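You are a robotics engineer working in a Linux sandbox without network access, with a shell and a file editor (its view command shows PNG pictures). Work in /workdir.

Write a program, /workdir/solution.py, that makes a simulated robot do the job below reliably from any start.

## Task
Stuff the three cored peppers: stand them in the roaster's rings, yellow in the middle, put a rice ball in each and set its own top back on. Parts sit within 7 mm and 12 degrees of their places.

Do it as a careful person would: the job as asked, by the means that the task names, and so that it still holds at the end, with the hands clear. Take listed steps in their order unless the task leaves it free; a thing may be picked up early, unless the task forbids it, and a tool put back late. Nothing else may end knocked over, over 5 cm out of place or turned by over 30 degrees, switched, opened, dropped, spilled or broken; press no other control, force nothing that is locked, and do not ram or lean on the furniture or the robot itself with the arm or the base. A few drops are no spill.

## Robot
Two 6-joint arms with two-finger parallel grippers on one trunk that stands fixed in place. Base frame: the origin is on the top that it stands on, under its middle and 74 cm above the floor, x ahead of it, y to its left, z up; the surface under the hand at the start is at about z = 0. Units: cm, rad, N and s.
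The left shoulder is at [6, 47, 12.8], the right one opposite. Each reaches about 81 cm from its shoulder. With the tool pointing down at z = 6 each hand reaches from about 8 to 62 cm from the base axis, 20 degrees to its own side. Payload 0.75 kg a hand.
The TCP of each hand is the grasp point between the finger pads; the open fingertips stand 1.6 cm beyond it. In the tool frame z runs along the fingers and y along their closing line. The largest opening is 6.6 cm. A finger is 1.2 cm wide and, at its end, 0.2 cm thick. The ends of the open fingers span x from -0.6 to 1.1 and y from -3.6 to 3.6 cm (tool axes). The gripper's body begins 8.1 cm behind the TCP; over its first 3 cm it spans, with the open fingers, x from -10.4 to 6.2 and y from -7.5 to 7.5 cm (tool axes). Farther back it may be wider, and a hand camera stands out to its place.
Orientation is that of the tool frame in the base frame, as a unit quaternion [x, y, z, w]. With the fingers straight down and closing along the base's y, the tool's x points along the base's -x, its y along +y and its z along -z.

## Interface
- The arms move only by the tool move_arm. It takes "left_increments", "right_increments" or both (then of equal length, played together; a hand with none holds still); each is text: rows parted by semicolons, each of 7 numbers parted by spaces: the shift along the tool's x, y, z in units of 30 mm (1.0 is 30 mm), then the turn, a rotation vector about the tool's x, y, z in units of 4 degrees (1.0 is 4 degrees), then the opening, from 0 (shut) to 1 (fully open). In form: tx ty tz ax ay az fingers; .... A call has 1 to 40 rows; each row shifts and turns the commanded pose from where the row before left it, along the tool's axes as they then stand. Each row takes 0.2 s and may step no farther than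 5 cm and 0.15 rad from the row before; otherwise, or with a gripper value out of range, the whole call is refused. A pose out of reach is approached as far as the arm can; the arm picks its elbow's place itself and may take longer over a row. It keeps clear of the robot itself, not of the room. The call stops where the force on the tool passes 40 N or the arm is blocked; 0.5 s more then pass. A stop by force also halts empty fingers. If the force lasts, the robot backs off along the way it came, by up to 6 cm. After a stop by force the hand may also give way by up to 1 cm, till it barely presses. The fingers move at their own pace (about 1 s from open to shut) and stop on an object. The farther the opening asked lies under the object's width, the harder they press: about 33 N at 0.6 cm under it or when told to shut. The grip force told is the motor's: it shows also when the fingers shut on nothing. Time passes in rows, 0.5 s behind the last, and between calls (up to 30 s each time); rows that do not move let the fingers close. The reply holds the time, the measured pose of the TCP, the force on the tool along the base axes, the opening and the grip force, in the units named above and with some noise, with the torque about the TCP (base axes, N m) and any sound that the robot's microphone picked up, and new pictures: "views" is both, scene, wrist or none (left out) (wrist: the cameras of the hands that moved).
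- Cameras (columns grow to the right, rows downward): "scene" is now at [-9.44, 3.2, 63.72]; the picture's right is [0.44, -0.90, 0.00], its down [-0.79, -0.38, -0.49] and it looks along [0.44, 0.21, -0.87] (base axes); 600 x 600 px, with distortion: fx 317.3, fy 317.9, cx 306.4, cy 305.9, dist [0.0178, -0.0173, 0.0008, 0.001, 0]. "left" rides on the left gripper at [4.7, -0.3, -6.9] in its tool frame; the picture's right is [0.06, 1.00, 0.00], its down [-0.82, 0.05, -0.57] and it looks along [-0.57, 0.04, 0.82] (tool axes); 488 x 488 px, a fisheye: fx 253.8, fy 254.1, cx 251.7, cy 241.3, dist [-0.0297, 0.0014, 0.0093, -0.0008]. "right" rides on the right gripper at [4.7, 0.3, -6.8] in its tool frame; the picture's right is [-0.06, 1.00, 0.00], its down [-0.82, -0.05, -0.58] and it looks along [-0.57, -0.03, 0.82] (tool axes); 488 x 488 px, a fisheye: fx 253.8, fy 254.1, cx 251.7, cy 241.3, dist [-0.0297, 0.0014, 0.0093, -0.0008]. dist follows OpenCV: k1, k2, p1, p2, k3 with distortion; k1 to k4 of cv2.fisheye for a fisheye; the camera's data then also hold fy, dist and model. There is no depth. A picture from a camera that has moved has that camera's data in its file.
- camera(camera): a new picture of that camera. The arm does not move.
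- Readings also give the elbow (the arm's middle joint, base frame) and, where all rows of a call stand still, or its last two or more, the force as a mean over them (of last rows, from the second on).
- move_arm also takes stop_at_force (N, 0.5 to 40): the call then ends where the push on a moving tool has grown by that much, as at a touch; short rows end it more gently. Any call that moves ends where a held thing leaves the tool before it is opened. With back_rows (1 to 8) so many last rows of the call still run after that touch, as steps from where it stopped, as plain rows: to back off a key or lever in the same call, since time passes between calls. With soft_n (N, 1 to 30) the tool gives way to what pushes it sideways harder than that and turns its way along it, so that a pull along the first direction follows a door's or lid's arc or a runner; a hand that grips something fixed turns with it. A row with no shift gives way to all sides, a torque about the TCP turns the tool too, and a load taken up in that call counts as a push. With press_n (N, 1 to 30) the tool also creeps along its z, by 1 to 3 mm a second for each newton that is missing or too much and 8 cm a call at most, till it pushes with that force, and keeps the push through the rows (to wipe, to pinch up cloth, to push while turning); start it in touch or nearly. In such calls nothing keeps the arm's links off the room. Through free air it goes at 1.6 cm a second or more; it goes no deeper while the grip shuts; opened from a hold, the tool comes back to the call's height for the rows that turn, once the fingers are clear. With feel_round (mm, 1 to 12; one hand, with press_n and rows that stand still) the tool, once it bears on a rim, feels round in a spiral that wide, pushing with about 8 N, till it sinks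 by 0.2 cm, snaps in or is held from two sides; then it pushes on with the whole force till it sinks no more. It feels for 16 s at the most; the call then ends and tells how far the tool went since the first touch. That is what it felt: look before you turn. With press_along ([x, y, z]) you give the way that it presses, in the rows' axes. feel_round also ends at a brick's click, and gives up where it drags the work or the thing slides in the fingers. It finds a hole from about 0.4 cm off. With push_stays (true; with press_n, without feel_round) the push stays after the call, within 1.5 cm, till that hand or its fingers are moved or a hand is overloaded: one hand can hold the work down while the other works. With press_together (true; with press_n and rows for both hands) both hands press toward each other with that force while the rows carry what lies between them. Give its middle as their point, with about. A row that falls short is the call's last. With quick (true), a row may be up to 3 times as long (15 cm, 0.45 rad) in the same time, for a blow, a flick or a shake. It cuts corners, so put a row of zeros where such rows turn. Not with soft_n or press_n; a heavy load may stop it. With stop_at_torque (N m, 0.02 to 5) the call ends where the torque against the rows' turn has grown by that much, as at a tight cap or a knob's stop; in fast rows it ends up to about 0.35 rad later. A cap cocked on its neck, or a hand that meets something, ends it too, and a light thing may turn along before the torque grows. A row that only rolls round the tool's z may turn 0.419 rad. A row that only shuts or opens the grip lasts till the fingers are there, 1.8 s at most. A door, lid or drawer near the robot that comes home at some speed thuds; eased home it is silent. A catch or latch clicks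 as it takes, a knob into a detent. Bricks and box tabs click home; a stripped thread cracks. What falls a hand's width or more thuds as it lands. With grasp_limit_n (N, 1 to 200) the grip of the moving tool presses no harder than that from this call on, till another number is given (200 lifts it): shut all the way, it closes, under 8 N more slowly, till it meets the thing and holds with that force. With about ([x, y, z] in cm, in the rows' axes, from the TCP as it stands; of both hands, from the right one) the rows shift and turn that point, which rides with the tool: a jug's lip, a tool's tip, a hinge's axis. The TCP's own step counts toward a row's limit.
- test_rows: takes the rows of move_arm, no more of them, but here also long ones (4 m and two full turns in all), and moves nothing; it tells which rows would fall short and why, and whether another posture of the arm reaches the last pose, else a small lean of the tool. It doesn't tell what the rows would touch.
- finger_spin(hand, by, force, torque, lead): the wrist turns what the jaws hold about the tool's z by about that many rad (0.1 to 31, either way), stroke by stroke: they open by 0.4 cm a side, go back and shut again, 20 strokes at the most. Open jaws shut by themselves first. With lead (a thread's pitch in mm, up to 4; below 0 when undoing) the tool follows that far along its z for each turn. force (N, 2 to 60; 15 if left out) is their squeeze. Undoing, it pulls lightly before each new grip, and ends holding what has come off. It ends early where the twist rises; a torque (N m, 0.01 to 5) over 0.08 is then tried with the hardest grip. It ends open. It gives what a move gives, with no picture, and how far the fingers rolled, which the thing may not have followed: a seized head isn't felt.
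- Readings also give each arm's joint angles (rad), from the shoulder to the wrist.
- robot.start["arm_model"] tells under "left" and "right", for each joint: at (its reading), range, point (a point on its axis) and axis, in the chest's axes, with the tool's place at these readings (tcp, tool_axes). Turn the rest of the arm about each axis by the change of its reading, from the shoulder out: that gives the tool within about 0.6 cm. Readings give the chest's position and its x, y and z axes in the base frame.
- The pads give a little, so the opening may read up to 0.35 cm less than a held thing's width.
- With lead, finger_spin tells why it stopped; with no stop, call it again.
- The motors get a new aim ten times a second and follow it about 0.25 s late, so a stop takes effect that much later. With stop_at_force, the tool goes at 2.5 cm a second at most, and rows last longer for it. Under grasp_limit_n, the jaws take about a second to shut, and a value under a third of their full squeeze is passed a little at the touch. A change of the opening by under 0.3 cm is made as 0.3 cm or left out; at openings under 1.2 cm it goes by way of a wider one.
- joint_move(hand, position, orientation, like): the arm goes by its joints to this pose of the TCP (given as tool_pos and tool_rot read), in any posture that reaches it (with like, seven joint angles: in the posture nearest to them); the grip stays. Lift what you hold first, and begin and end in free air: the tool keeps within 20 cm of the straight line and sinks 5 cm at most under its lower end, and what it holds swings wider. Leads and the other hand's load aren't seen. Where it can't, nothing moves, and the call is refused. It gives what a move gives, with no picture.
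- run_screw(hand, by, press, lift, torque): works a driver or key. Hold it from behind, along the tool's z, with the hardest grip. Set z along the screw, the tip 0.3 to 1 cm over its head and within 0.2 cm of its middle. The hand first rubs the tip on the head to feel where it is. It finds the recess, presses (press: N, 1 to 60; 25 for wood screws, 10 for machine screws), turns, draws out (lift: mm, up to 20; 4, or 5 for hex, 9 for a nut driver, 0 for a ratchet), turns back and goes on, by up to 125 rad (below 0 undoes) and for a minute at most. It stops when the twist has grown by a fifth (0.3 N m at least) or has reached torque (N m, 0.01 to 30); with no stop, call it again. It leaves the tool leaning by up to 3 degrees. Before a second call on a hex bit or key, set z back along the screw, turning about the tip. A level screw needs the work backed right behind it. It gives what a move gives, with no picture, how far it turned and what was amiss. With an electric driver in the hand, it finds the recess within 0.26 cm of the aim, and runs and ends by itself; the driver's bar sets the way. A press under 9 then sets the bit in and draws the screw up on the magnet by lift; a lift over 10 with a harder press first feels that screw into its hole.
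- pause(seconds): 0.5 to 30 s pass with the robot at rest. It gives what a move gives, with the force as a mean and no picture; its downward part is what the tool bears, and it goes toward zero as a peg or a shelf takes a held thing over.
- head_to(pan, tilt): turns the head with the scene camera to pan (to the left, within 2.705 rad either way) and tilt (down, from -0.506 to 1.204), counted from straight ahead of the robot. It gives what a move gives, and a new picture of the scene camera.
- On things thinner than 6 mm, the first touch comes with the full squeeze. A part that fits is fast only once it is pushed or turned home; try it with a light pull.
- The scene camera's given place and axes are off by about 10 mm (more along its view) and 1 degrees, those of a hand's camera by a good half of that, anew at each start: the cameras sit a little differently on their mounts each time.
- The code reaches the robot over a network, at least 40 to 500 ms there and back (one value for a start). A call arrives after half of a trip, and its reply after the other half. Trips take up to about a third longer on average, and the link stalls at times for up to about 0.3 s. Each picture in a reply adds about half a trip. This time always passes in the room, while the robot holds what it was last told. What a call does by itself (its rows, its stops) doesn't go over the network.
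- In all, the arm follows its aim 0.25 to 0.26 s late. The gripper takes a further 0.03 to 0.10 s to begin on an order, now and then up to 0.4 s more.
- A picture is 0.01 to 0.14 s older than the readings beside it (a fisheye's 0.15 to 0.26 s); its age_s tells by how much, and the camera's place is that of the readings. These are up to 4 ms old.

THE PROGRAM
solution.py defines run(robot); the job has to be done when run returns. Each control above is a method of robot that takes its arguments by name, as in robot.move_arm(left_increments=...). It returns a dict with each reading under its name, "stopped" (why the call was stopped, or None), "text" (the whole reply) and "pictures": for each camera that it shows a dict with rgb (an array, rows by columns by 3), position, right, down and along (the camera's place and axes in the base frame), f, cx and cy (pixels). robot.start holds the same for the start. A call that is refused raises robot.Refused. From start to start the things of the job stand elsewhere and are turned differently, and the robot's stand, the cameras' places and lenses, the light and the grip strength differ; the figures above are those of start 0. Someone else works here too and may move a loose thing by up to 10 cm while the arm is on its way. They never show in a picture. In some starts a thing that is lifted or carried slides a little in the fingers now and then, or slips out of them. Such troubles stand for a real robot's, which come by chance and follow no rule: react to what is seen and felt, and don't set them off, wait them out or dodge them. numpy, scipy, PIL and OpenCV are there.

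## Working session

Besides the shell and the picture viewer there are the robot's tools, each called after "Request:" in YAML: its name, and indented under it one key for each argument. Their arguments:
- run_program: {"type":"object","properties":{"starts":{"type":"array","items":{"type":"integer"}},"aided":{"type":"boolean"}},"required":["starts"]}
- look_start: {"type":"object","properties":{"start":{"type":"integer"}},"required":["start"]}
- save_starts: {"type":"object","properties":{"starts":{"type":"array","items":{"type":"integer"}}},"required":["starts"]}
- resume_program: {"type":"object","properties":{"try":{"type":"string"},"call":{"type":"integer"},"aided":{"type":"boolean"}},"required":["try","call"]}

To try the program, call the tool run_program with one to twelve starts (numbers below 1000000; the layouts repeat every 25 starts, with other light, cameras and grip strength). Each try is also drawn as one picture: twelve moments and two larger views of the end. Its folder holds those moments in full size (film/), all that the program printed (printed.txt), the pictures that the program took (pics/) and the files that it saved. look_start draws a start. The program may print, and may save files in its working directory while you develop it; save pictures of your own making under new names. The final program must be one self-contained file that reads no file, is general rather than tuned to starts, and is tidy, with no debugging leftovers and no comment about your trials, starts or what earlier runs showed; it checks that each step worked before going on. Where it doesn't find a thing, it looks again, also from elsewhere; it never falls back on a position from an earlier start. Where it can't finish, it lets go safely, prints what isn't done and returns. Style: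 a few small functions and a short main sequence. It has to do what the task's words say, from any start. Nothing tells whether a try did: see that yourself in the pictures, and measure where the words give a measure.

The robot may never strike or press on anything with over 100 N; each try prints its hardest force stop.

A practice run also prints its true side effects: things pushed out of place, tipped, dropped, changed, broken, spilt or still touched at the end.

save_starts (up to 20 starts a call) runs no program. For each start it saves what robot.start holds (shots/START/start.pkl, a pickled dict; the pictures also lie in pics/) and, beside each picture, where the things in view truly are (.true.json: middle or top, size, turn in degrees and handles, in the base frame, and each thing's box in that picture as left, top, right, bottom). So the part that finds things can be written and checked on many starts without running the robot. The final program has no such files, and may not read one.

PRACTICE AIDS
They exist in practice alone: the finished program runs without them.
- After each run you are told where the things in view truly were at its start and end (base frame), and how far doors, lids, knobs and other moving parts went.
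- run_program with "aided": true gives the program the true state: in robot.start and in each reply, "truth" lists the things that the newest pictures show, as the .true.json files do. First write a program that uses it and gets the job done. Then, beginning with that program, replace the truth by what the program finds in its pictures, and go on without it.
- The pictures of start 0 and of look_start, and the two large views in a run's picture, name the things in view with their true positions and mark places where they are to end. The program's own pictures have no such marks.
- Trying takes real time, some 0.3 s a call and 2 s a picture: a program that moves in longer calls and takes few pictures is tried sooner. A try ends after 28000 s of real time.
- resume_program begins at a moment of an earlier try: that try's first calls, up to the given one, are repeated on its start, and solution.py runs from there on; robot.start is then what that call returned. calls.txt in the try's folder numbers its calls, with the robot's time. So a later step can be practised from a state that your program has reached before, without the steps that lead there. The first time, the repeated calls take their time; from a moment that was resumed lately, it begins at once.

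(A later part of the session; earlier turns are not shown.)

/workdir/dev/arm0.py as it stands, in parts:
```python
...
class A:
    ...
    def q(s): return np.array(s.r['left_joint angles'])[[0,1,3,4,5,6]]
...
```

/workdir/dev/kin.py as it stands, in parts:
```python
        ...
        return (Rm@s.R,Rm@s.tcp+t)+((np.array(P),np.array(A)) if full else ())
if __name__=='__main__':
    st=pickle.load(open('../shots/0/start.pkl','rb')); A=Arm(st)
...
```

View /workdir/dev/sc0.png

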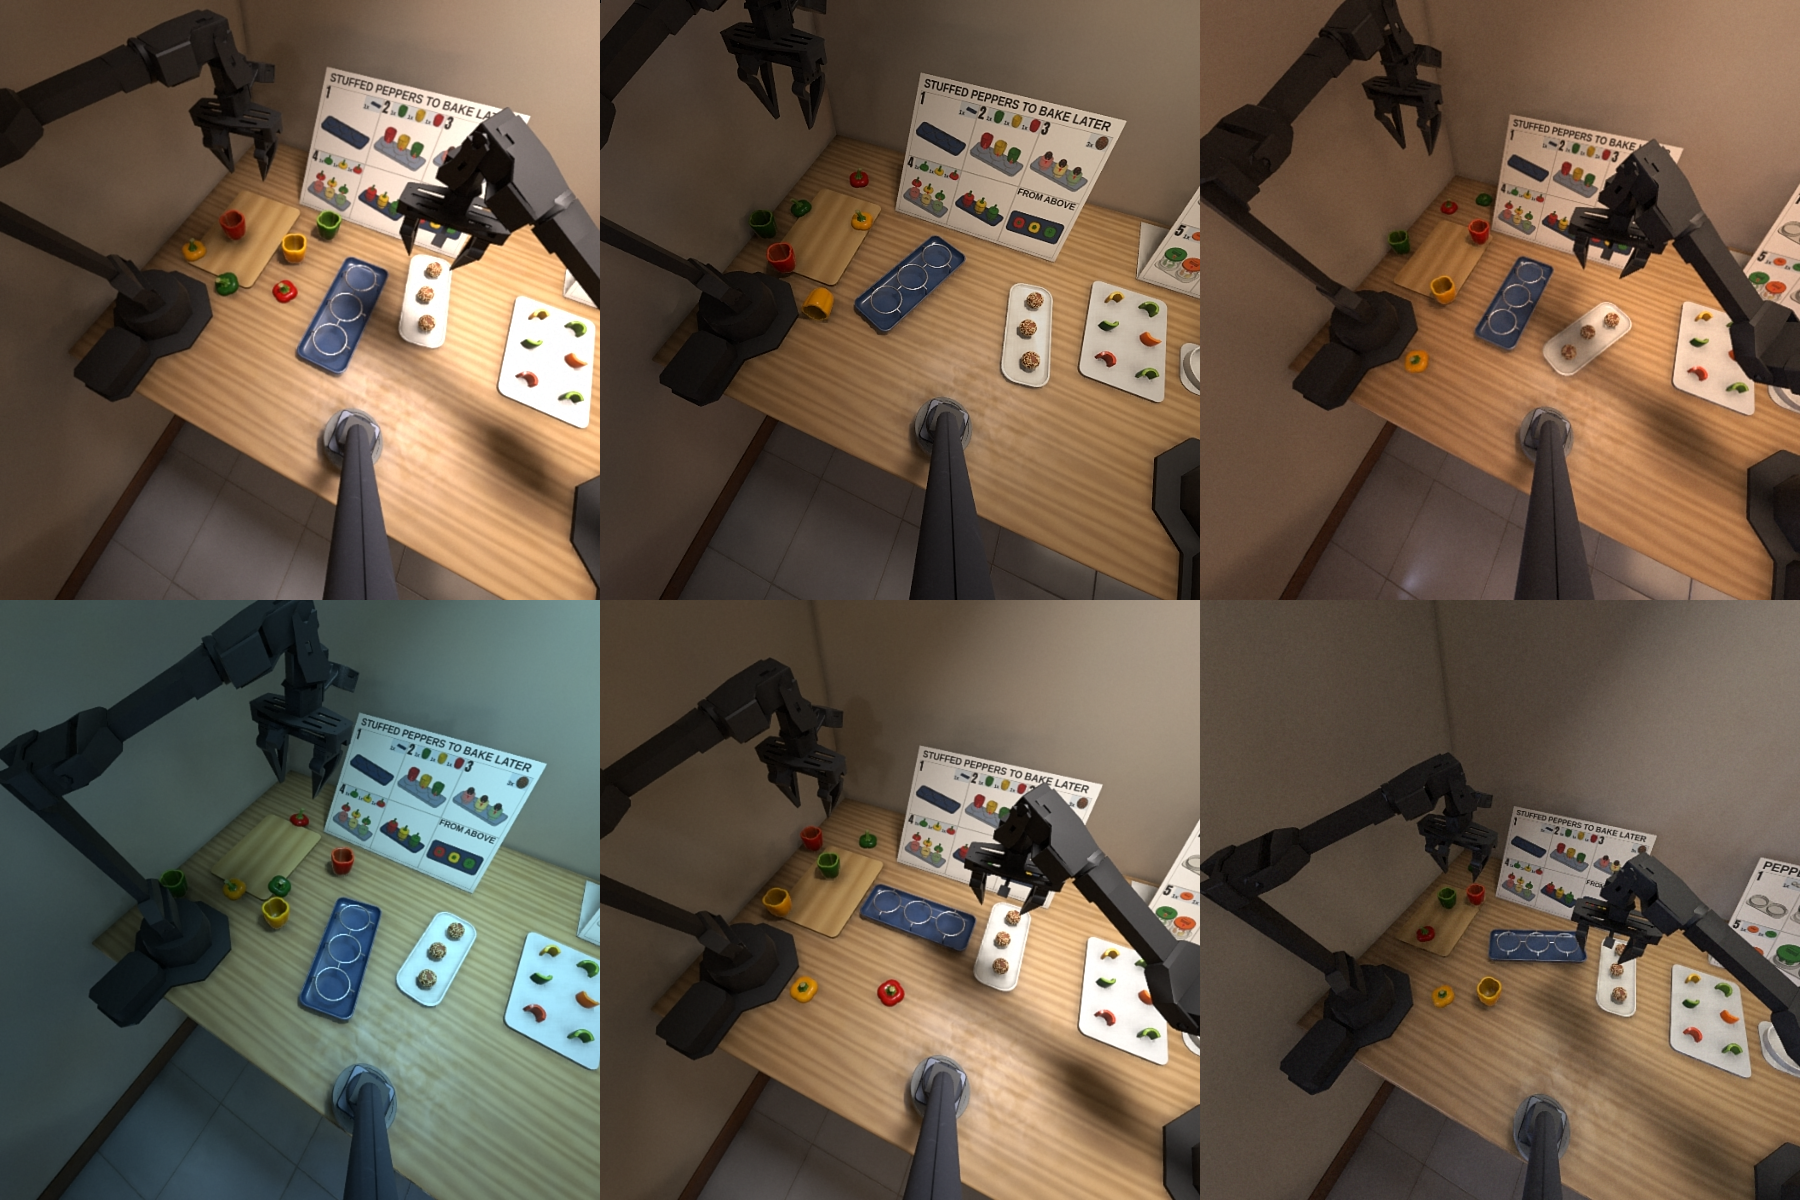

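```bash
cd /workdir/dev; cat > m5.py <<'E'
import pickle,cv2,numpy as np
L=pickle.load(open('../runs/005_start0/log.pkl','rb')); P=[l[3]['pictures']['left']['rgb'] for l in L if l[0]=='cam']
L=pickle.load(open('../runs/006_start0/log.pkl','rb')); Q=[(l[0],l[3]['pictures']['left']['rgb']) for l in L if l[3].get('pictures') and 'left' in l[3]['pictures']]
print([q[0] for q in Q])
ims=[P[0],P[2],P[7]]+[q[1] for q in Q[:9]]
cv2.imwrite('t.png',cv2.resize(np.vstack([np.hstack(ims[i:i+4]) for i in (0,4,8)])[...,::-1],None,fx=.8,fy=.8,interpolation=cv2.INTER_AREA))
E
python m5.py; cat ../solution.py | head -60; cat ../runs/006_start0/calls.txt | tail -5 | cut -c1-200
```

```text
['pre', 'at', 'held', 'up', 'over', 'in', 'placed', 'atball', 'ball', 'ballover', 'ballin', 'balldone', 'pretop', 'attop', 'top', 'topup', 'topover', 'topon', 'topdone']
import sys; sys.path.insert(0,'/workdir/dev')
from arm0 import *
def run(robot):
    zero=abs(robot.start['left_tool_pos'][0]-31.48)<.02
    x=np.load('/workdir/dev/th0.npy')*zero; a=A(robot,x[:6],x[12:])
    robot.joint_move(hand='right',position=[35,-40,25],orientation=[0,1,0,0])
    a.r=robot.joint_move(hand='left',position=[30,28,22],orientation=[0,1,0,0]); a.p=np.array([30.,28,22]); a.T=ori(); a.qc=ik(a.p,a.T)
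    rng=np.random.default_rng(0)
    for c in ([30,28,20],[30,-2,14],[24,36,14]):
        a.go(c,ori(-30)); q0=a.qc.copy()
        for k in range(14):
            q=q0+rng.normal(size=6)*(.03 if k<8 else .008); n=3
            a.send([a.qc+(q-a.qc)*t for t in np.arange(1,n+1)/n],'id'); a.send([q]*2,'hold')
        a.r=robot.pause(seconds=10); a.log.append(('pause',q,q,a.r))
    if zero:
        a.go([30,20,25],ori()); a.look('cal','scene')
        P=np.array([16.,0,36]); d=P+[0,8,0]-[-9.4,3.2,63.7]; d/=np.linalg.norm(d); z=np.array([0,-1.,0]); z-=d*(z@d); z/=np.linalg.norm(z)
        a.go([20,5,30],ori(-70,-45))
        for T in (np.stack([d,np.cross(z,d),z],1),np.stack([np.cross(d,z),d,z],1),np.stack([-d,-np.cross(z,d),z],1)):
            print(ik(P,T)); a.go(P,T); a.look('shape','both')
        a.grip(0); a.look('shape','both')
    pickle.dump(a.log,open('log.pkl','wb'))
85 163.3 s move_arm
86 164.9 s move_arm
87 166.4 s move_arm
88 168.0 s move_arm
89 169.3 s move_arm
```

View /workdir/dev/t.png

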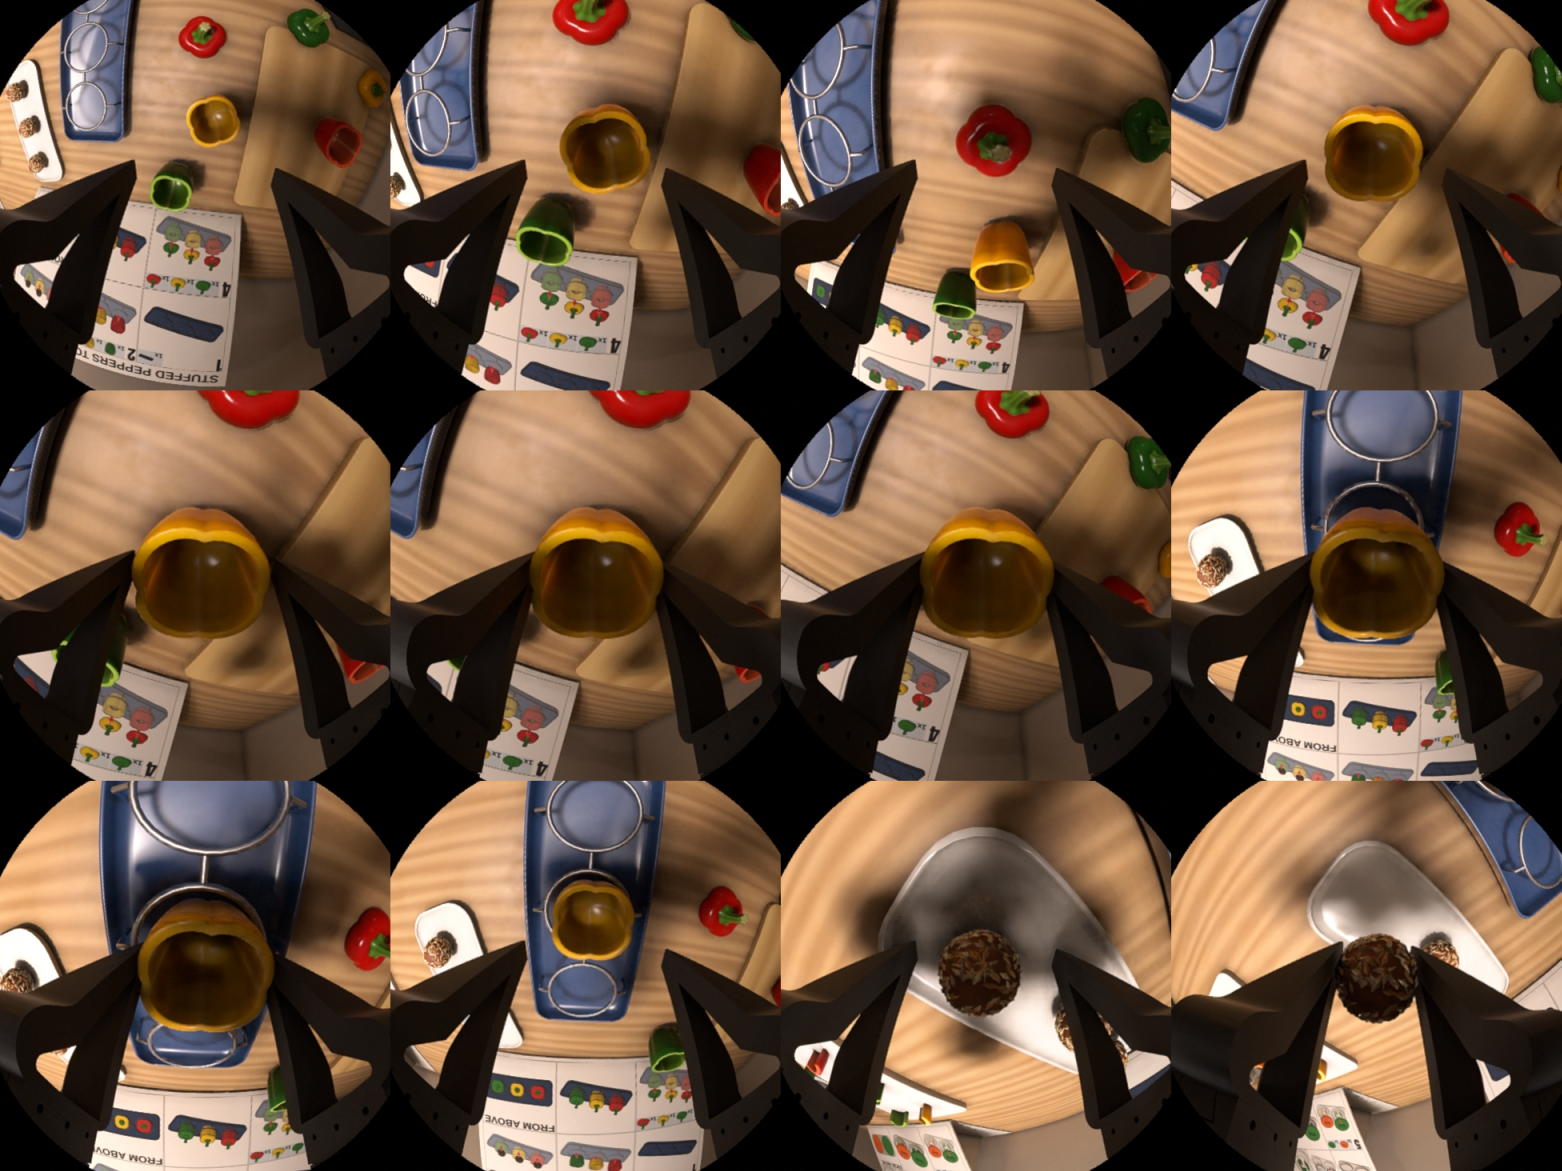

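```bash
mkdir -p /workdir/dev/src; cd /workdir/dev/src
cat > a_geom.py <<'E'
"""Stuff three cored peppers, working with the left arm and the camera on its hand.

The arm's readings are some degrees off, so a round of pictures first calibrates arm and camera.
Every thing is measured by fitting the outline of its known shape to the pictures.
Lengths are in cm, angles in rad, and poses are 4 x 4 matrices in the base frame.
"""
import itertools

import cv2
import numpy as np
from numpy.linalg import inv, norm
from scipy.ndimage import gaussian_filter1d
from scipy.spatial.transform import Rotation

DEG = np.pi / 180
X, Y, Z = 0, 1, 2


class Trouble(Exception):
    """A step did not work out; the table has to be looked over before going on."""


# ---------------------------------------------------------------- poses

def shift(x=0.0, y=0.0, z=0.0):
    offset = np.stack(np.broadcast_arrays(x, y, z), -1)
    pose = np.tile(np.eye(4), offset.shape[:-1] + (1, 1))
    pose[..., :3, 3] = offset
    return pose


def turn(axis, angle):
    i, j = (axis + 1) % 3, (axis + 2) % 3
    pose = np.tile(np.eye(4), np.shape(angle) + (1, 1))
    pose[..., i, i] = pose[..., j, j] = np.cos(angle)
    pose[..., j, i] = np.sin(angle)
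    pose[..., i, j] = -pose[..., j, i]
    return pose


def twist(step):
    """The pose that shifts by step[:3] and turns by the rotation vector step[3:]."""
    pose = shift(*step[:3])
    pose[:3, :3] = Rotation.from_rotvec(step[3:]).as_matrix()
    return pose


def step_between(start, end):
    """Shift and rotation vector from one pose to another, in the axes of the first."""
    change = inv(start) @ end
    return np.r_[change[:3, 3], Rotation.from_matrix(change[:3, :3]).as_rotvec()]


def moved(pose, points):
    return points @ np.swapaxes(pose[..., :3, :3], -1, -2) + pose[..., None, :3, 3]


def tilt_of(pose):
    return np.arccos(np.clip(pose[..., 2, 2], -1, 1))


def yaw_of(pose):
    return np.arctan2(pose[1, 0] - pose[0, 1], pose[0, 0] + pose[1, 1])


def grid(*axes):
    """All combinations of the given values, one array for each axis."""
    return [a.ravel() for a in np.meshgrid(*axes, indexing='ij')]


def sigmoid(x):
    return 1 / (1 + np.exp(-np.clip(x, -30, 30)))


E
cat > b_kin.py <<'E'
# ---------------------------------------------------------------- the left arm's geometry

SHOULDER = np.array([6.0, 47.0, 12.8])
UPPER_ARM = np.array([5.96, 0.0, 30.01])
FOREARM, HAND = 30.0, 19.97
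LOWEST = np.array([-2.0, -1.7, 0.6, -2.6, 0.25, -2.95])
HIGHEST = np.array([2.2, 1.15, 3.0, 2.6, 2.12, 2.95])
FULL_OPENING = 6.6
DOWN = turn(Y, np.pi)


def link_poses(joints):
    """Poses of upper arm, forearm and tool."""
    q = np.moveaxis(joints, -1, 0)
    upper = shift(*SHOULDER) @ turn(Z, -q[0]) @ turn(Y, q[1])
    fore = upper @ shift(*UPPER_ARM) @ turn(Y, q[2])
    wrist = fore @ shift(z=FOREARM) @ turn(Z, -q[3]) @ turn(Y, q[4])
    return upper, fore, wrist @ turn(Z, -q[5]) @ shift(z=HAND)


def tool_pose(joints):
    return link_poses(joints)[2]


def joints_for(tool):
    """Elbow-up joint angles for tool poses; out of reach the elbow comes out straight."""
    x, y, z = np.moveaxis(tool[..., :3, 3] - HAND * tool[..., :3, 2] - SHOULDER, -1, 0)
    upper, bend = norm(UPPER_ARM), np.arctan2(UPPER_ARM[0], UPPER_ARM[2])
    span = np.sqrt(x * x + y * y + z * z)
    lean = np.arctan2(np.hypot(x, y), z)
    near = lean - np.arccos(np.clip((upper ** 2 + span ** 2 - FOREARM ** 2) / (2 * upper * span), -1, 1))
    far = lean + np.arccos(np.clip((FOREARM ** 2 + span ** 2 - upper ** 2) / (2 * FOREARM * span), -1, 1))
    waist = -np.arctan2(y, x)
    w = turn(Y, -far) @ turn(Z, waist) @ tool
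    return np.stack([waist, near - bend, far - near + bend, -np.arctan2(w[..., 1, 2], w[..., 0, 2]),
                     tilt_of(w), -np.arctan2(w[..., 2, 1], -w[..., 2, 0])], -1)


def within_limits(joints):
    return ((joints > LOWEST) & (joints < HIGHEST)).all(-1)


class Calibration:
    """How the arm and its camera truly lie: joint offsets, sag, base shift and camera mount."""
    SPREAD = np.r_[[0.04] * 6, [0.01] * 4, [0.5] * 3, [0.5] * 3, [0.012] * 3]

    def __init__(self, values=np.zeros(19)):
        self.values = values
        self.offsets, self.sag, self.base = values[:6], values[6:10], values[10:13]
        self.mount = twist(values[13:])

    def joint_errors(self, joints):
        q = np.moveaxis(joints, -1, 0)
        fore = q[1] + q[2]
        hand = np.sin(fore) * np.cos(q[4]) + np.cos(fore) * np.cos(q[3]) * np.sin(q[4])
        elbow = np.sin(fore) + 0.3 * hand
        loads = [np.sin(q[1] + 0.2) + 0.7 * elbow, elbow, np.sin(fore) * np.sin(q[3]) * np.sin(q[4]),
                 np.sin(fore) * np.cos(q[3]) * np.cos(q[4]) + np.cos(fore) * np.sin(q[4])]
        errors = np.zeros_like(joints) + self.offsets
        errors[..., 1:5] += np.stack(loads, -1) * self.sag
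        return errors

    def links(self, joints):
        return [shift(*self.base) @ pose for pose in link_poses(joints + self.joint_errors(joints))]

    def tool(self, joints):
        return self.links(joints)[2]

    def joints(self, tool):
        true = joints_for(shift(*-self.base) @ tool)
        return true - self.joint_errors(true - self.joint_errors(true))


def rod(start, end, radius, count):
    """A row of spheres (x, y, z, radius)."""
    return np.c_[np.linspace(start, end, count), np.full(count, radius)]


UPPER_ARM_SPHERES = np.r_[rod((0, 0, 10), (0, 0, 24), 2.8, 4), rod((1, 0, 29), UPPER_ARM, 4.2, 2)]
FOREARM_SPHERES = rod((0, 0, 5), (0, 0, FOREARM), 3.6, 7)
GRIPPER_SPHERES = np.r_[rod((0, -6.1, -8.5), (0, 6.1, -8.5), 1.9, 7),
                        rod((4.9, 0, -8.2), (3.5, 0, -10.5), 1.6, 2),
                        rod((-1.8, 0, -11.4), (0, 0, -HAND), 3.5, 4),
                        rod((-9, -0.8, -11.6), (-9, 0.8, -11.6), 2.8, 2),
                        rod((-6, 0, -12), (-6, 0, -12), 2.4, 1)]


def finger_corners(opening, back):
    """Corners of both fingers' cross-sections this far back from their tips: side, section, corner, xyz."""
    back = np.asarray(back, float)[:, None]
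    inner = opening / 2 + 0.09 * back
    outer = inner + np.minimum(0.2 + 0.39 * back, 2.3)
    half = np.minimum(0.6 + 0.35 * back, 2.7)
    x, y = half * [1, 1, -1, -1], np.where([True, False, False, True], inner, outer)
    return np.stack([np.stack(np.broadcast_arrays(x, side * y, 1.6 - back), -1) for side in (-1, 1)])


def hand_spheres(opening):
    """Spheres in the tool frame that outline gripper and fingers."""
    corners = finger_corners(opening, [0, 1.2, 2.6, 4.2, 6])
    points = np.r_[corners.reshape(-1, 3), corners[:, 2:, 1:3].mean(2).reshape(-1, 3)]
    return np.r_[GRIPPER_SPHERES, np.c_[points, np.zeros(len(points))]]


E
cat > /workdir/dev/sv.py <<'E'
import pickle
for f in ('a_geom','b_kin'): exec(open(f'/workdir/dev/src/{f}.py').read())
np.set_printoptions(precision=2,suppress=True,linewidth=200)
rng=np.random.default_rng(1)
def spheres(q):
    U,F,T=link_poses(q); H=hand_spheres(6.6)
    return np.concatenate([moved(U,UPPER_ARM_SPHERES[:,:3]),moved(F,FOREARM_SPHERES[:,:3]),moved(T,H[:,:3])],-2),np.r_[UPPER_ARM_SPHERES[:,3],FOREARM_SPHERES[:,3],H[:,3]]
def clear(q):
    P,r=spheres(q); x,y,z=np.moveaxis(P,-1,0)
    leaf=np.maximum(np.maximum(y-40,z-27),((x-46)*26.5-z*9.65)/-28.2)
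    base=np.maximum(np.hypot(x-6,y-47)-8.5,z-17); base[...,:6]=99
    d=np.minimum.reduce([59-y,67-x,z-9,leaf,np.hypot(x,y)-6,base])-r
    return d.min(-1)
if __name__=='__main__':
    N=60000
    x,y,z=rng.integers(8,52,N),rng.integers(-6,56,N),rng.integers(13,22,N); yaw,pitch,lean=rng.integers(-12,13,N)*15,rng.integers(-4,5,N)*10,rng.integers(-3,4,N)*10
    T=shift(x,y,z)@turn(Z,yaw*DEG)@turn(Y,pitch*DEG)@turn(X,lean*DEG)@DOWN; q=joints_for(T)
    ok=within_limits(q)&(abs(q[:,5])<2.6)&(q[:,4]>.45)&(q[:,4]<2.0)&(q[:,2]>.8); ok[ok]=clear(q[ok])>3.2
    par=np.stack([x,y,z,yaw,pitch,lean],1)[ok][:5000]; q=q[ok][:5000]; print(ok.sum())
    M=np.eye(4); M[:3,:3]=np.array([[.06,1,0],[-.82,.05,-.57],[-.57,.04,.82]]).T; M[:3,3]=[4.75,-.25,-6.75]
    gx,gy=grid(np.arange(2,68,5.),np.arange(-14,68,5.)); k=(np.hypot(gx-6,gy-47)>13)&(np.hypot(gx,gy)>12)&~((gx>47)&(gy<38))&(np.hypot(gx-6,gy-47)<72); G=np.c_[gx,gy,0*gx+2][k]
    def px(C,P):
        c=moved(inv(C),P); r=np.hypot(c[...,0],c[...,1]); return c[...,:2]*(254*np.arctan2(r,c[...,2])/r)[...,None],norm(c,axis=-1)
    C=tool_pose(q)@M; uv,d=px(C,G); u,v=uv[...,0],uv[...,1]
    vis=(abs(u)<215)&(abs(v)<215)&(np.hypot(u,v)<235)&((v<-55)|((abs(u)<65)&(v<150)))
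    for t in np.linspace(.1,.9,9):
        P=C[:,None,:3,3]*t+G*(1-t); vis&=~((np.hypot(P[...,0]-6,P[...,1]-47)<9)&(P[...,2]<20))
    cov=vis*np.clip((48-d)/18,0,1)
    Lm=[np.argmin(norm(G[:,:2]-p,axis=1)) for p in [(22,17),(32,17),(40,15),(24,44),(36,46),(30,55),(16,30),(52,44),(42,28),(30,-6)]]
    n=19+3*len(Lm); J=np.zeros((len(q),len(Lm),2,n+6)); u0=px(C,G[Lm])[0]
    for i in range(19):
        c=Calibration(np.eye(19)[i]*1e-4); J[...,i]=(px(c.tool(q)@M@c.mount,G[Lm])[0]-u0)/1e-4
    for i in range(3):
        dd=(px(C,G[Lm]+np.eye(3)[i]*1e-4)[0]-u0)/1e-4
        for l in range(len(Lm)): J[:,l,:,19+3*l+i]=dd[:,l]
    for i in range(6): J[...,n+i]=(px(C@twist(np.eye(6)[i]*1e-4),G[Lm])[0]-u0)/1e-4
    J=(J*(cov[:,Lm]>0)[...,None,None]/.4).reshape(len(q),-1,n+6); H=np.swapaxes(J,1,2)@J; H[:,n:,n:]+=np.diag(1/np.r_[[.04]*3,[.0025]*3]**2)
    H=H[:,:n,:n]-H[:,:n,n:]@inv(H[:,n:,n:])@H[:,n:,:n]
    H0=np.diag(1/np.r_[Calibration.SPREAD,[50,50,.03],[50,50,.03],[50,50,.03],[50,50,1]*7]**2)
    Tt=shift(*G[::6].T)@DOWN; qt=joints_for(Tt); qt=qt[within_limits(qt)]
    Jt=np.stack([(Calibration(np.eye(19)[i]*1e-4).tool(qt)-tool_pose(qt))[:,:3,3].ravel()/1e-4 for i in range(19)],1); A=Jt.T@Jt/len(Jt); A[13:16,13:16]+=np.eye(3)
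    def cost(Hs,cv): return np.sqrt(np.einsum('...ij,ij',inv(Hs)[...,:19,:19],A))*3+np.exp(-cv*1.2).mean(-1)*4
    S=[]
    for it in range(36):
        if len(S)==12: S.pop(0)
        c=cost(H0+H[S].sum(0)+H,cov[S].sum(0)+cov); S.append(int(np.argmin(c)))
    cv=cov[S].sum(0); print('cost',c.min(),'cover',np.percentile(cv,[0,5,20,50]),G[cv<1.2][:,:2].tolist(),'sd',np.sqrt(np.diag(inv(H0+H[S].sum(0))))[:19]/Calibration.SPREAD)
    D=abs(q[S][:,None]-q[S])@[2,2,2,.5,.7,.6]; ts=np.linspace(0,1,20)[:,None]
    Cl=np.array([[clear(q[a]+(q[b]-q[a])*ts).min() for b in S] for a in S]); D=D+10*np.maximum(3-Cl,0)
    q0=joints_for(shift(31,33,22)@DOWN); d0=abs(q[S]-q0)@[2,2,2,.5,.7,.6]; best=None
    for r in range(30):
        o=list(rng.permutation(12)); f=lambda o:d0[o[0]]+D[o[:-1],o[1:]].sum()
        for _ in range(6):
            for i in range(12):
                for j in range(i+2,13):
                    p=o[:i]+o[i:j][::-1]+o[j:]
                    if f(p)<f(o): o=p
        if best is None or f(o)<f(best): best=o
    o=best; print(f(o),Cl[o[:-1],o[1:]]); print(par[S][o].tolist()); print(q[S][o])
E
cd ..; time python sv.py
```

```text
13792
cost 3.327288068729938 cover [0.55 1.46 2.   2.8 ] [[2.0, -14.0], [2.0, 31.0], [2.0, 61.0], [2.0, 66.0]] sd [1.   0.21 0.21 0.04 0.07 0.29 0.44 0.81 0.48 0.46 1.   1.   0.55 0.16 0.15 0.23 0.21 0.57 0.79]
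48.31887724415219 [3.21 3.26 3.26 5.63 5.98 6.43 4.22 4.43 4.34 4.52 2.5 ]
[[45, 51, 17, 45, -40, -10], [12, 17, 21, -75, 10, 10], [25, 14, 15, 105, 40, 0], [39, 5, 17, 90, 30, 10], [22, 4, 20, -15, 20, -30], [29, 8, 19, -180, 20, -10], [41, 31, 20, -90, 30, 0], [12, 20, 18, 150, 40, -30], [41, 51, 20, -90, 20, 20], [27, 52, 19, -75, 30, -10], [27, 46, 18, -120, 20, -20], [50, 45, 20, 150, 20, 0]]
[[ 0.09 -0.2   2.16 -0.65  0.67  1.22]
 [ 1.47 -0.05  1.71 -0.15  1.68  0.14]
 [ 0.92 -0.23  2.25  0.52  0.52  2.38]
 [ 0.72  0.46  1.2   0.53  1.29  2.14]
 [ 0.96  0.24  1.48  0.63  1.36  0.68]
 [ 1.2   0.34  1.29 -0.39  1.56 -1.89]
 [ 0.64  0.27  1.4  -0.42  1.79 -0.96]
 [ 1.85 -0.07  2.05 -0.72  1.63 -1.49]
 [ 0.09 -0.23  2.   -0.41  1.07 -1.41]
 [ 0.13 -0.26  2.08 -0.4   1.7  -1.11]
 [ 0.4  -0.3   2.13 -0.37  1.64 -1.6 ]
 [-0.04  0.08  1.61  0.2   1.16  2.53]]
real	0m8.856s
user	0m8.186s
sys	0m0.778s
```

```bash
cd /workdir/dev/src
python - <<'E'
s=open('b_kin.py').read()
s=s.replace('''    """How the arm and its camera truly lie: joint offsets, sag, base shift and camera mount."""
    SPREAD = np.r_[[0.04] * 6, [0.01] * 4, [0.5] * 3, [0.5] * 3, [0.012] * 3]

    def __init__(self, values=np.zeros(19)):
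        self.values = values
        self.offsets, self.sag, self.base = values[:6], values[6:10], values[10:13]
        self.mount = twist(values[13:])
''','''    """How the arm and its camera truly lie: joint offsets, sag, height and camera mount."""
    SPREAD = np.r_[[0.04] * 6, [0.01] * 4, 0.5, [0.5] * 3, [0.012] * 3]

    def __init__(self, values=np.zeros(17)):
        self.values = values
        self.offsets, self.sag, self.height = values[:6], values[6:10], values[10]
        self.mount = twist(values[11:])
''').replace('shift(*self.base)','shift(z=self.height)').replace('shift(*-self.base)','shift(z=-self.height)')
open('b_kin.py','w').write(s)
E
cat > e_free.py <<'E'
# ---------------------------------------------------------------- keeping clear

DIRECTIONS = np.array([d for d in itertools.product((-1, 0, 1), repeat=3) if any(d)])
DIRECTIONS = DIRECTIONS / norm(DIRECTIONS, axis=1, keepdims=True)


def solid(points, pose=np.eye(4)):
    """The bounding planes of a convex solid round points that are given in a pose's frame."""
    normals = DIRECTIONS @ pose[:3, :3].T
    return np.c_[normals, (moved(pose, points) @ normals.T).max(0)].astype(np.float32)


def box(xs, ys, zs):
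    return np.stack(grid(xs, ys, zs), 1)


def drum(radius, zs):
    angle, z = grid(np.arange(16) * np.pi / 8, zs)
    return np.c_[radius * np.cos(angle), radius * np.sin(angle), z]


def distance(points, solids):
    """How far points are from the nearest of the solids (never too large a figure)."""
    flat = points.reshape(-1, 3).T.astype(np.float32)
    gap = np.full(flat.shape[1], np.inf, np.float32)
    for planes in solids:
        np.minimum(gap, (planes[:, :3] @ flat - planes[:, 3:]).max(0), out=gap)
    return gap.reshape(points.shape[:-1])


def gap_of(spheres, pose, solids):
    return (distance(moved(pose, spheres[:, :3]), solids) - spheres[:, 3]).min(-1)


OWN_BASE = [solid(drum(11, (0, 2.5)), shift(*SHOULDER[:2])), solid(drum(7.8, (0, 16)), shift(*SHOULDER[:2])),
            solid(box((-14, 0), (40, 54), (0, 8)))]
HEAD_POLE = solid(drum(5.5, (0, 80)))


class Space:
    """What the arm has to keep clear of, with its fingers at some opening and perhaps a load."""

    def __init__(self, calibration, tall, low, opening, load=None):
        self.calibration, self.tall, self.load = calibration, tall, load
        self.solids = tall + low + OWN_BASE
        self.hand = hand_spheres(opening)
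        self.hand[:, 3] += np.where(self.hand[:, 3] > 0, 0.6, 0.2)

    def clearance(self, joints):
        """Room to spare in each posture; below zero where it is too tight or out of the joints' range."""
        gap = np.full(joints.shape[:-1], -9.0)
        usable = within_limits(joints)
        upper, fore, tool = self.calibration.links(joints[usable])
        gaps = [gap_of(UPPER_ARM_SPHERES, upper, self.tall) - 1, gap_of(FOREARM_SPHERES, fore, self.tall) - 1,
                gap_of(self.hand, tool, self.solids),
                gap_of(self.hand, inv(upper) @ tool, [solid(box((-2.5, 2.5), (-3.5, 3.5), (0, 32)))])]
        if self.load is not None:
            gaps.append(gap_of(self.load, tool, self.solids))
        gap[usable] = np.min(gaps, 0)
        return gap

    def route(self, start, goal):
        """A roomy joint path between two postures, straight or by two points in between."""
        rng = np.random.default_rng(0)
        t = np.linspace(0, 1, 31)[:, None]
        bends = np.stack([3 * t * (1 - t) ** 2, 3 * t ** 2 * (1 - t)])
        straight = start + t * (goal - start)
        ends = self.clearance(straight[[0, -1]])
        wanted = np.minimum(np.minimum(ends[0] + 12 * t[:, 0], ends[1] + 12 * (1 - t[:, 0])), 2.0)
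        best, spread = np.zeros((2, 6)), np.array([0.25, 0.3, 0.3, 0.3, 0.4, 0.5])
        for attempt in range(9):
            bulges = best + rng.normal(size=(60 if attempt else 1, 2, 6)) * spread * rng.uniform(0.1, 1, (1, 1, 1))
            bulges[0] = best
            paths = straight + (bulges[:, :, None] * bends).sum(1)
            lack = np.maximum(wanted - self.clearance(paths), 0)
            pick = np.argmin(lack.max(1) + lack.mean(1) + 0.15 * norm(bulges / spread, axis=(1, 2)))
            best = bulges[pick]
            if lack[pick].max() < (0.3 if attempt < 4 else 0.8):
                break
        if (self.clearance(paths[pick]) < min(ends.min(), 0) - 0.3).any():
            raise Trouble('no free way for the arm')
        return paths[pick]


E
cat > f_arm.py <<'E'
# ---------------------------------------------------------------- moving the arm

FRICTION_PLAY = np.array([0.003, 0.007, 0.005, 0.0035, 0.0035, 0.004])


class Arm:
    """The left arm, led along joint paths with its friction allowed for."""

    def __init__(self, robot):
        self.robot, self.reply = robot, robot.start
        self.calibration = Calibration()
        self.opening = FULL_OPENING
        self.command, self.sense = self.joints, np.zeros(6)
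        self.adrift = True

    @property
    def joints(self):
        return np.delete(self.reply['left_joint angles'], 2)

    @property
    def tool(self):
        return self.calibration.tool(self.joints)

    @property
    def width(self):
        return self.reply['left_grip_width']

    def rows(self, commands):
        poses = tool_pose(np.array([self.command, *commands]))
        steps = [step_between(a, b) / np.repeat([3, 4 * DEG], 3) for a, b in zip(poses, poses[1:])]
        return '; '.join(' '.join(f'{v:.5f}' for v in (*step, self.opening / FULL_OPENING)) for step in steps)

    def send(self, commands, **options):
        for first in range(0, len(commands), 40):
            part = commands[first:first + 40]
            self.reply = self.robot.move_arm(left_increments=self.rows(part), **options)
            self.command = part[-1]
            if self.reply['stopped']:
                self.command, self.sense, self.adrift = self.joints, np.zeros(6), True
                raise Trouble(f'the arm stopped: {self.reply["stopped"]}')

    def follow(self, path, pace=2.5):
        """Go through these postures, at most pace cm a row; each joint is led by its friction's play."""
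        here = self.joints
        bias = np.clip(self.command - here - FRICTION_PLAY * self.sense, -0.035, 0.035)
        path = np.array([here, *path])
        travel = np.maximum(norm(np.diff(tool_pose(path)[:, :3, 3], axis=0), axis=1) / pace,
                            abs(np.diff(path, axis=0)).sum(1) / (0.04 * pace))
        travel = np.r_[0, np.cumsum(travel + 1e-9)]
        marks = np.linspace(0, travel[-1], int(travel[-1]) + 2)
        commands = []
        for posture in np.stack([np.interp(marks[1:], travel, joint) for joint in path.T], 1):
            running = abs(posture - here) > 0.0012
            self.sense = np.where(running, np.sign(posture - here), self.sense)
            here = np.where(running, posture, here)
            commands.append(here + bias + FRICTION_PLAY * self.sense)
        self.send(commands + commands[-1:])

    def settle(self, tool, tries=4):
        """Correct what friction has left between the tool and its goal."""
        for _ in range(tries):
            miss = step_between(self.tool, tool)
            if norm(miss[:3]) < 0.1 and norm(miss[3:]) < 0.8 * DEG:
                break
            self.follow([self.calibration.joints(tool)])

    def slide(self, tool, pace=1.0):
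        """Move the tool in a straight line."""
        start = self.tool
        step = step_between(start, tool)
        self.follow(self.calibration.joints(np.array([start @ twist(step * t) for t in np.linspace(0.2, 1, 5)])), pace)

    def travel(self, tool, space, pace=2.5):
        """Move the tool to a pose by a free way."""
        if self.adrift and space.clearance(self.joints) > 1.5:
            self.anchor()
        self.follow(space.route(self.joints, self.calibration.joints(tool))[1:], pace)

    def anchor(self):
        """Set the robot's commanded pose to the present one; the rows only ever shift it."""
        here = self.joints
        pose = tool_pose(here)
        self.reply = self.robot.joint_move(hand='left', position=pose[:3, 3].tolist(),
                                           orientation=Rotation.from_matrix(pose[:3, :3]).as_quat().tolist(),
                                           like=np.insert(here, 2, 0).tolist())
        self.command, self.sense, self.adrift = here, np.zeros(6), False

    def set_opening(self, opening, **options):
        self.opening = min(opening, FULL_OPENING)
        self.send([self.command] * 4, **options)

    def picture(self):
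        self.send([self.command] * 2, views='wrist')
        return self.reply['pictures']['left']


E
cat > /workdir/solution.py <<'E'
import pickle
for f in ('a_geom','b_kin','e_free','f_arm'): exec(open(f'/workdir/dev/src/{f}.py').read())
np.set_printoptions(precision=1,suppress=True,linewidth=200)
ROUND=[[41,31,20,-90,30,0],[27,46,18,-120,20,-20],[27,52,19,-75,30,-10],[41,51,20,-90,20,20],[45,50,17,45,-40,-10],[49,45,20,150,20,0],[25,14,15,105,40,0],[38,5,17,90,30,10],[22,4,20,-15,20,-30],[12,17,21,-75,10,10],[12,20,18,150,40,-30],[29,8,19,-180,20,-10]]
def run(robot):
    log=[('start',robot.start)]
    robot.joint_move(hand='right',position=[32,-42,25],orientation=[0,1,0,0])
    log.append(('scene',robot.camera(camera='scene')))
    arm=Arm(robot)
    tall=[solid(box((-50,100),(59,100),(0,100))),solid(box((67,100),(-100,100),(0,100))),HEAD_POLE,solid(np.r_[box((46,70),(-15,40),(0,)),box((56,70),(-15,40),(27,))])]
    space=Space(arm.calibration,tall,[solid(box((-50,100),(-100,100),(-9,8)))],6.6)
    miss=[]
    for x,y,z,yaw,pitch,lean in ROUND:
        T=shift(x,y,z)@turn(Z,yaw*DEG)@turn(Y,pitch*DEG)@turn(X,lean*DEG)@DOWN
        arm.travel(T,space); a=norm(step_between(arm.tool,T)[:3])*10
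        if len(miss)%3==0: arm.settle(T)
        arm.picture(); log.append(('hand',arm.reply)); miss.append((round(a),round(norm(step_between(arm.tool,T)[:3])*10)))
    log.append(('scene',robot.camera(camera='scene')))
    print(miss,arm.reply['time'])
    pickle.dump(log,open('log.pkl','wb'))
E
```

```text
(no output)
```

Request:
run_program:
  starts: [1,20]
  aided: true

```text
start 1: the program ran to its end; ended at 118 s after 42 calls; force stops 0; side effects: none; picture: runs/008_start1/film.png
truly, at the start (base frame, cm): pepper roaster middle [27.5, 16.9, 1.6], turned 158.0 degrees; cored red pepper middle [20.0, 45.7, 3.8], turned 119.0 degrees; rice ball middle [18.7, -12.0, 2.3], turned -82.0 degrees; red pepper top middle [53.5, 43.6, 2.0], turned -149.0 degrees; cored yellow pepper middle [13.7, 33.0, 2.7], turned 89.0 degrees; rice ball middle [25.5, -10.0, 2.3], turned -12.0 degrees; yellow pepper top middle [39.1, 35.5, 3.0], turned 16.0 degrees; cored green pepper middle [27.4, 56.2, 2.8], turned 112.0 degrees; rice ball middle [32.5, -10.0, 2.3], turned 58.0 degrees; green pepper top middle [37.1, 52.8, 2.6], turned 62.0 degrees; leaflet middle [58.2, -52.1, 13.3], turned -90.0 degrees; freezer caddy middle [30.8, -52.1, 1.1], turned -90.0 degrees; green pepper wedge middle [40.1, -33.2, 2.3], turned -120.0 degrees; orange pepper wedge middle [32.3, -33.6, 2.3], turned 70.0 degrees; green pepper wedge middle [24.8, -33.4, 2.3], turned -75.0 degrees; small white chopping board middle [32.3, -29.6, 0.5], turned -90.0 degrees
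truly, at the end (base frame, cm): pepper roaster middle [27.5, 16.9, 1.6], turned 158.0 degrees; cored red pepper middle [20.0, 45.7, 3.8], turned 119.0 degrees; rice ball middle [18.7, -12.0, 2.3], turned -82.0 degrees; red pepper top middle [53.5, 43.6, 2.0], turned -149.0 degrees; cored yellow pepper middle [13.7, 33.0, 2.7], turned 89.0 degrees; rice ball middle [25.5, -10.0, 2.3], turned -12.0 degrees; yellow pepper top middle [39.1, 35.5, 3.0], turned 16.0 degrees; cored green pepper middle [27.4, 56.2, 2.8], turned 112.0 degrees; rice ball middle [32.5, -10.0, 2.3], turned 58.0 degrees; green pepper top middle [37.1, 52.8, 2.6], turned 62.0 degrees; orange pepper wedge middle [32.3, -33.6, 2.3], turned 70.0 degrees; green pepper wedge middle [24.8, -33.4, 2.3], turned -75.0 degrees; green pepper wedge middle [40.1, -33.2, 2.3], turned -120.0 degrees; freezer caddy middle [30.8, -52.1, 1.1], turned -90.0 degrees; small white chopping board middle [32.3, -29.6, 0.5], turned -90.0 degrees; oblong plate middle [25.5, -10.5, 0.6], turned -82.0 degrees
[(6, 1), (4, 4), (1, 1), (2, 1), (1, 1), (2, 2), (2, 1), (2, 2), (5, 5), (4, 2), (2, 2), (1, 2)] 117.5

start 20: the program ran to its end; ended at 99 s after 37 calls; force stops 0; side effects: none; picture: runs/008_start20/film.png
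truly, at the start (base frame, cm): pepper roaster middle [35.5, 17.0, 1.6], turned -89.0 degrees; cored red pepper middle [19.3, 18.5, 2.8], turned 175.0 degrees; rice ball middle [27.8, -5.3, 2.3], turned -114.0 degrees; red pepper top middle [48.3, 49.9, 3.0], turned -37.0 degrees; cored yellow pepper middle [24.4, 27.8, 2.8], turned -148.0 degrees; rice ball middle [34.6, -7.3, 2.3], turned -44.0 degrees; yellow pepper top middle [20.8, 46.8, 2.5], turned -178.0 degrees; cored green pepper middle [27.5, 55.6, 3.2], turned -116.0 degrees; rice ball middle [40.5, -11.0, 2.3], turned 26.0 degrees; green pepper top middle [46.6, 13.4, 2.0], turned 2.0 degrees; oblong plate middle [34.4, -7.7, 0.6], turned -114.0 degrees; red pepper wedge middle [30.0, -25.8, 2.3], turned -110.0 degrees; bamboo chopping board middle [36.6, 43.1, 0.5], turned -96.0 degrees; green pepper wedge middle [37.4, -25.6, 2.3], turned 110.0 degrees; yellow pepper wedge middle [44.9, -25.8, 2.3], turned -65.0 degrees; small white chopping board middle [37.3, -29.6, 0.5], turned -90.0 degrees
truly, at the end (base frame, cm): pepper roaster middle [35.5, 17.0, 1.6], turned -89.0 degrees; cored red pepper middle [19.3, 18.5, 2.8], turned 175.0 degrees; rice ball middle [27.8, -5.3, 2.3], turned -114.0 degrees; red pepper top middle [48.3, 49.9, 3.0], turned -37.0 degrees; cored yellow pepper middle [24.4, 27.8, 2.8], turned -148.0 degrees; rice ball middle [34.6, -7.3, 2.3], turned -44.0 degrees; yellow pepper top middle [20.8, 46.8, 2.5], turned -178.0 degrees; cored green pepper middle [27.5, 55.6, 3.2], turned -116.0 degrees; rice ball middle [40.5, -11.0, 2.3], turned 26.0 degrees; green pepper top middle [46.6, 13.4, 2.0], turned 2.0 degrees; green pepper wedge middle [29.7, -33.4, 2.3], turned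 -75.0 degrees; orange pepper wedge middle [37.2, -33.6, 2.3], turned 70.0 degrees; oblong plate middle [34.4, -7.7, 0.6], turned -114.0 degrees; freezer caddy middle [35.8, -52.1, 1.1], turned -90.0 degrees; green pepper wedge middle [45.1, -33.2, 2.3], turned -120.0 degrees; small white chopping board middle [37.3, -29.6, 0.5], turned -90.0 degrees
[(6, 0), (4, 3), (1, 1), (3, 1), (3, 2), (3, 2), (4, 1), (6, 5), (2, 1), (2, 1), (2, 1), (4, 4)] 99.2
```

```bash
cd /workdir/dev; cat > mont.py <<'E'
import pickle,cv2,numpy as np,sys
L=pickle.load(open(sys.argv[1]+'/log.pkl','rb')); ims=[l[1]['pictures']['left']['rgb'] for l in L if l[0]=='hand']
cv2.imwrite('t.png',cv2.resize(np.vstack([np.hstack(ims[i:i+4]) for i in (0,4,8)])[...,::-1],None,fx=.8,fy=.8,interpolation=cv2.INTER_AREA))
E
python mont.py ../runs/008_start20
```

```text
(no output)
```

View /workdir/dev/t.png

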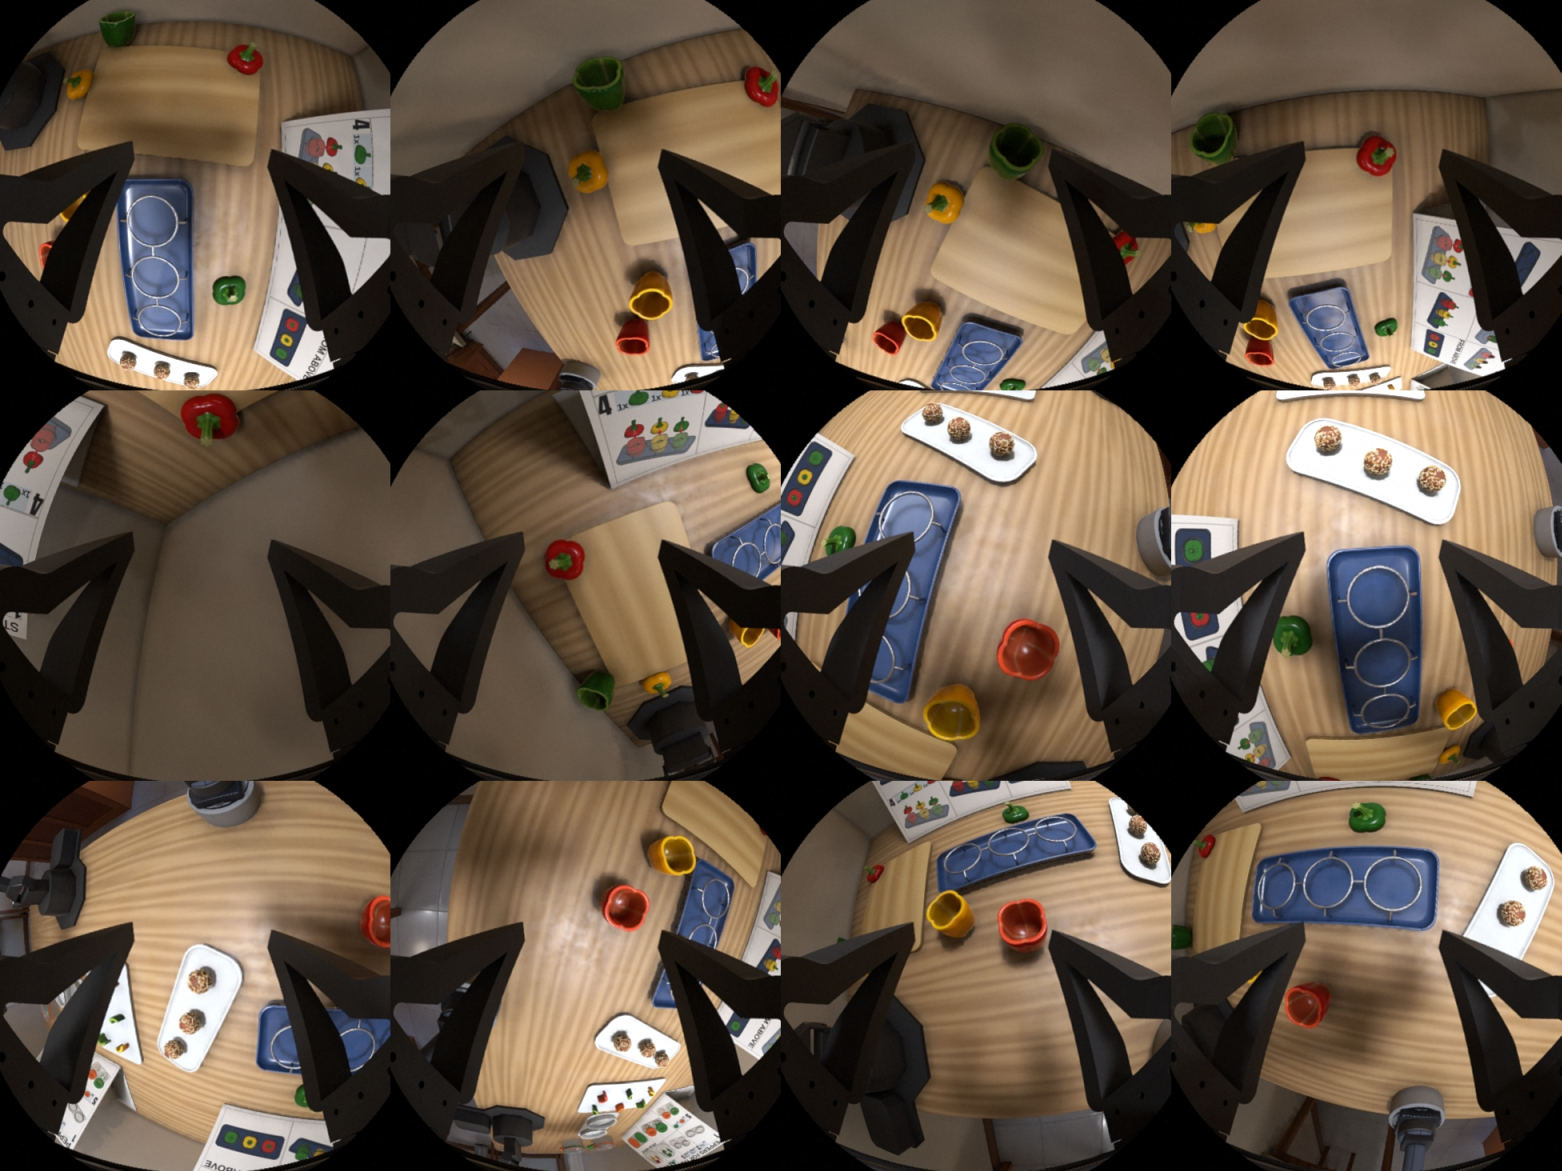

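```bash
cd /workdir; sed -i 's/\[45,50,17,45,-40,-10\]/[47,46,17,10,-10,0]/; s/if len(miss)%3==0: arm.settle(T)/pass/; s/print(miss,arm.reply\[.time.\])/pass/' solution.py; grep -c "47,46" solution.py
```

```text
1
```

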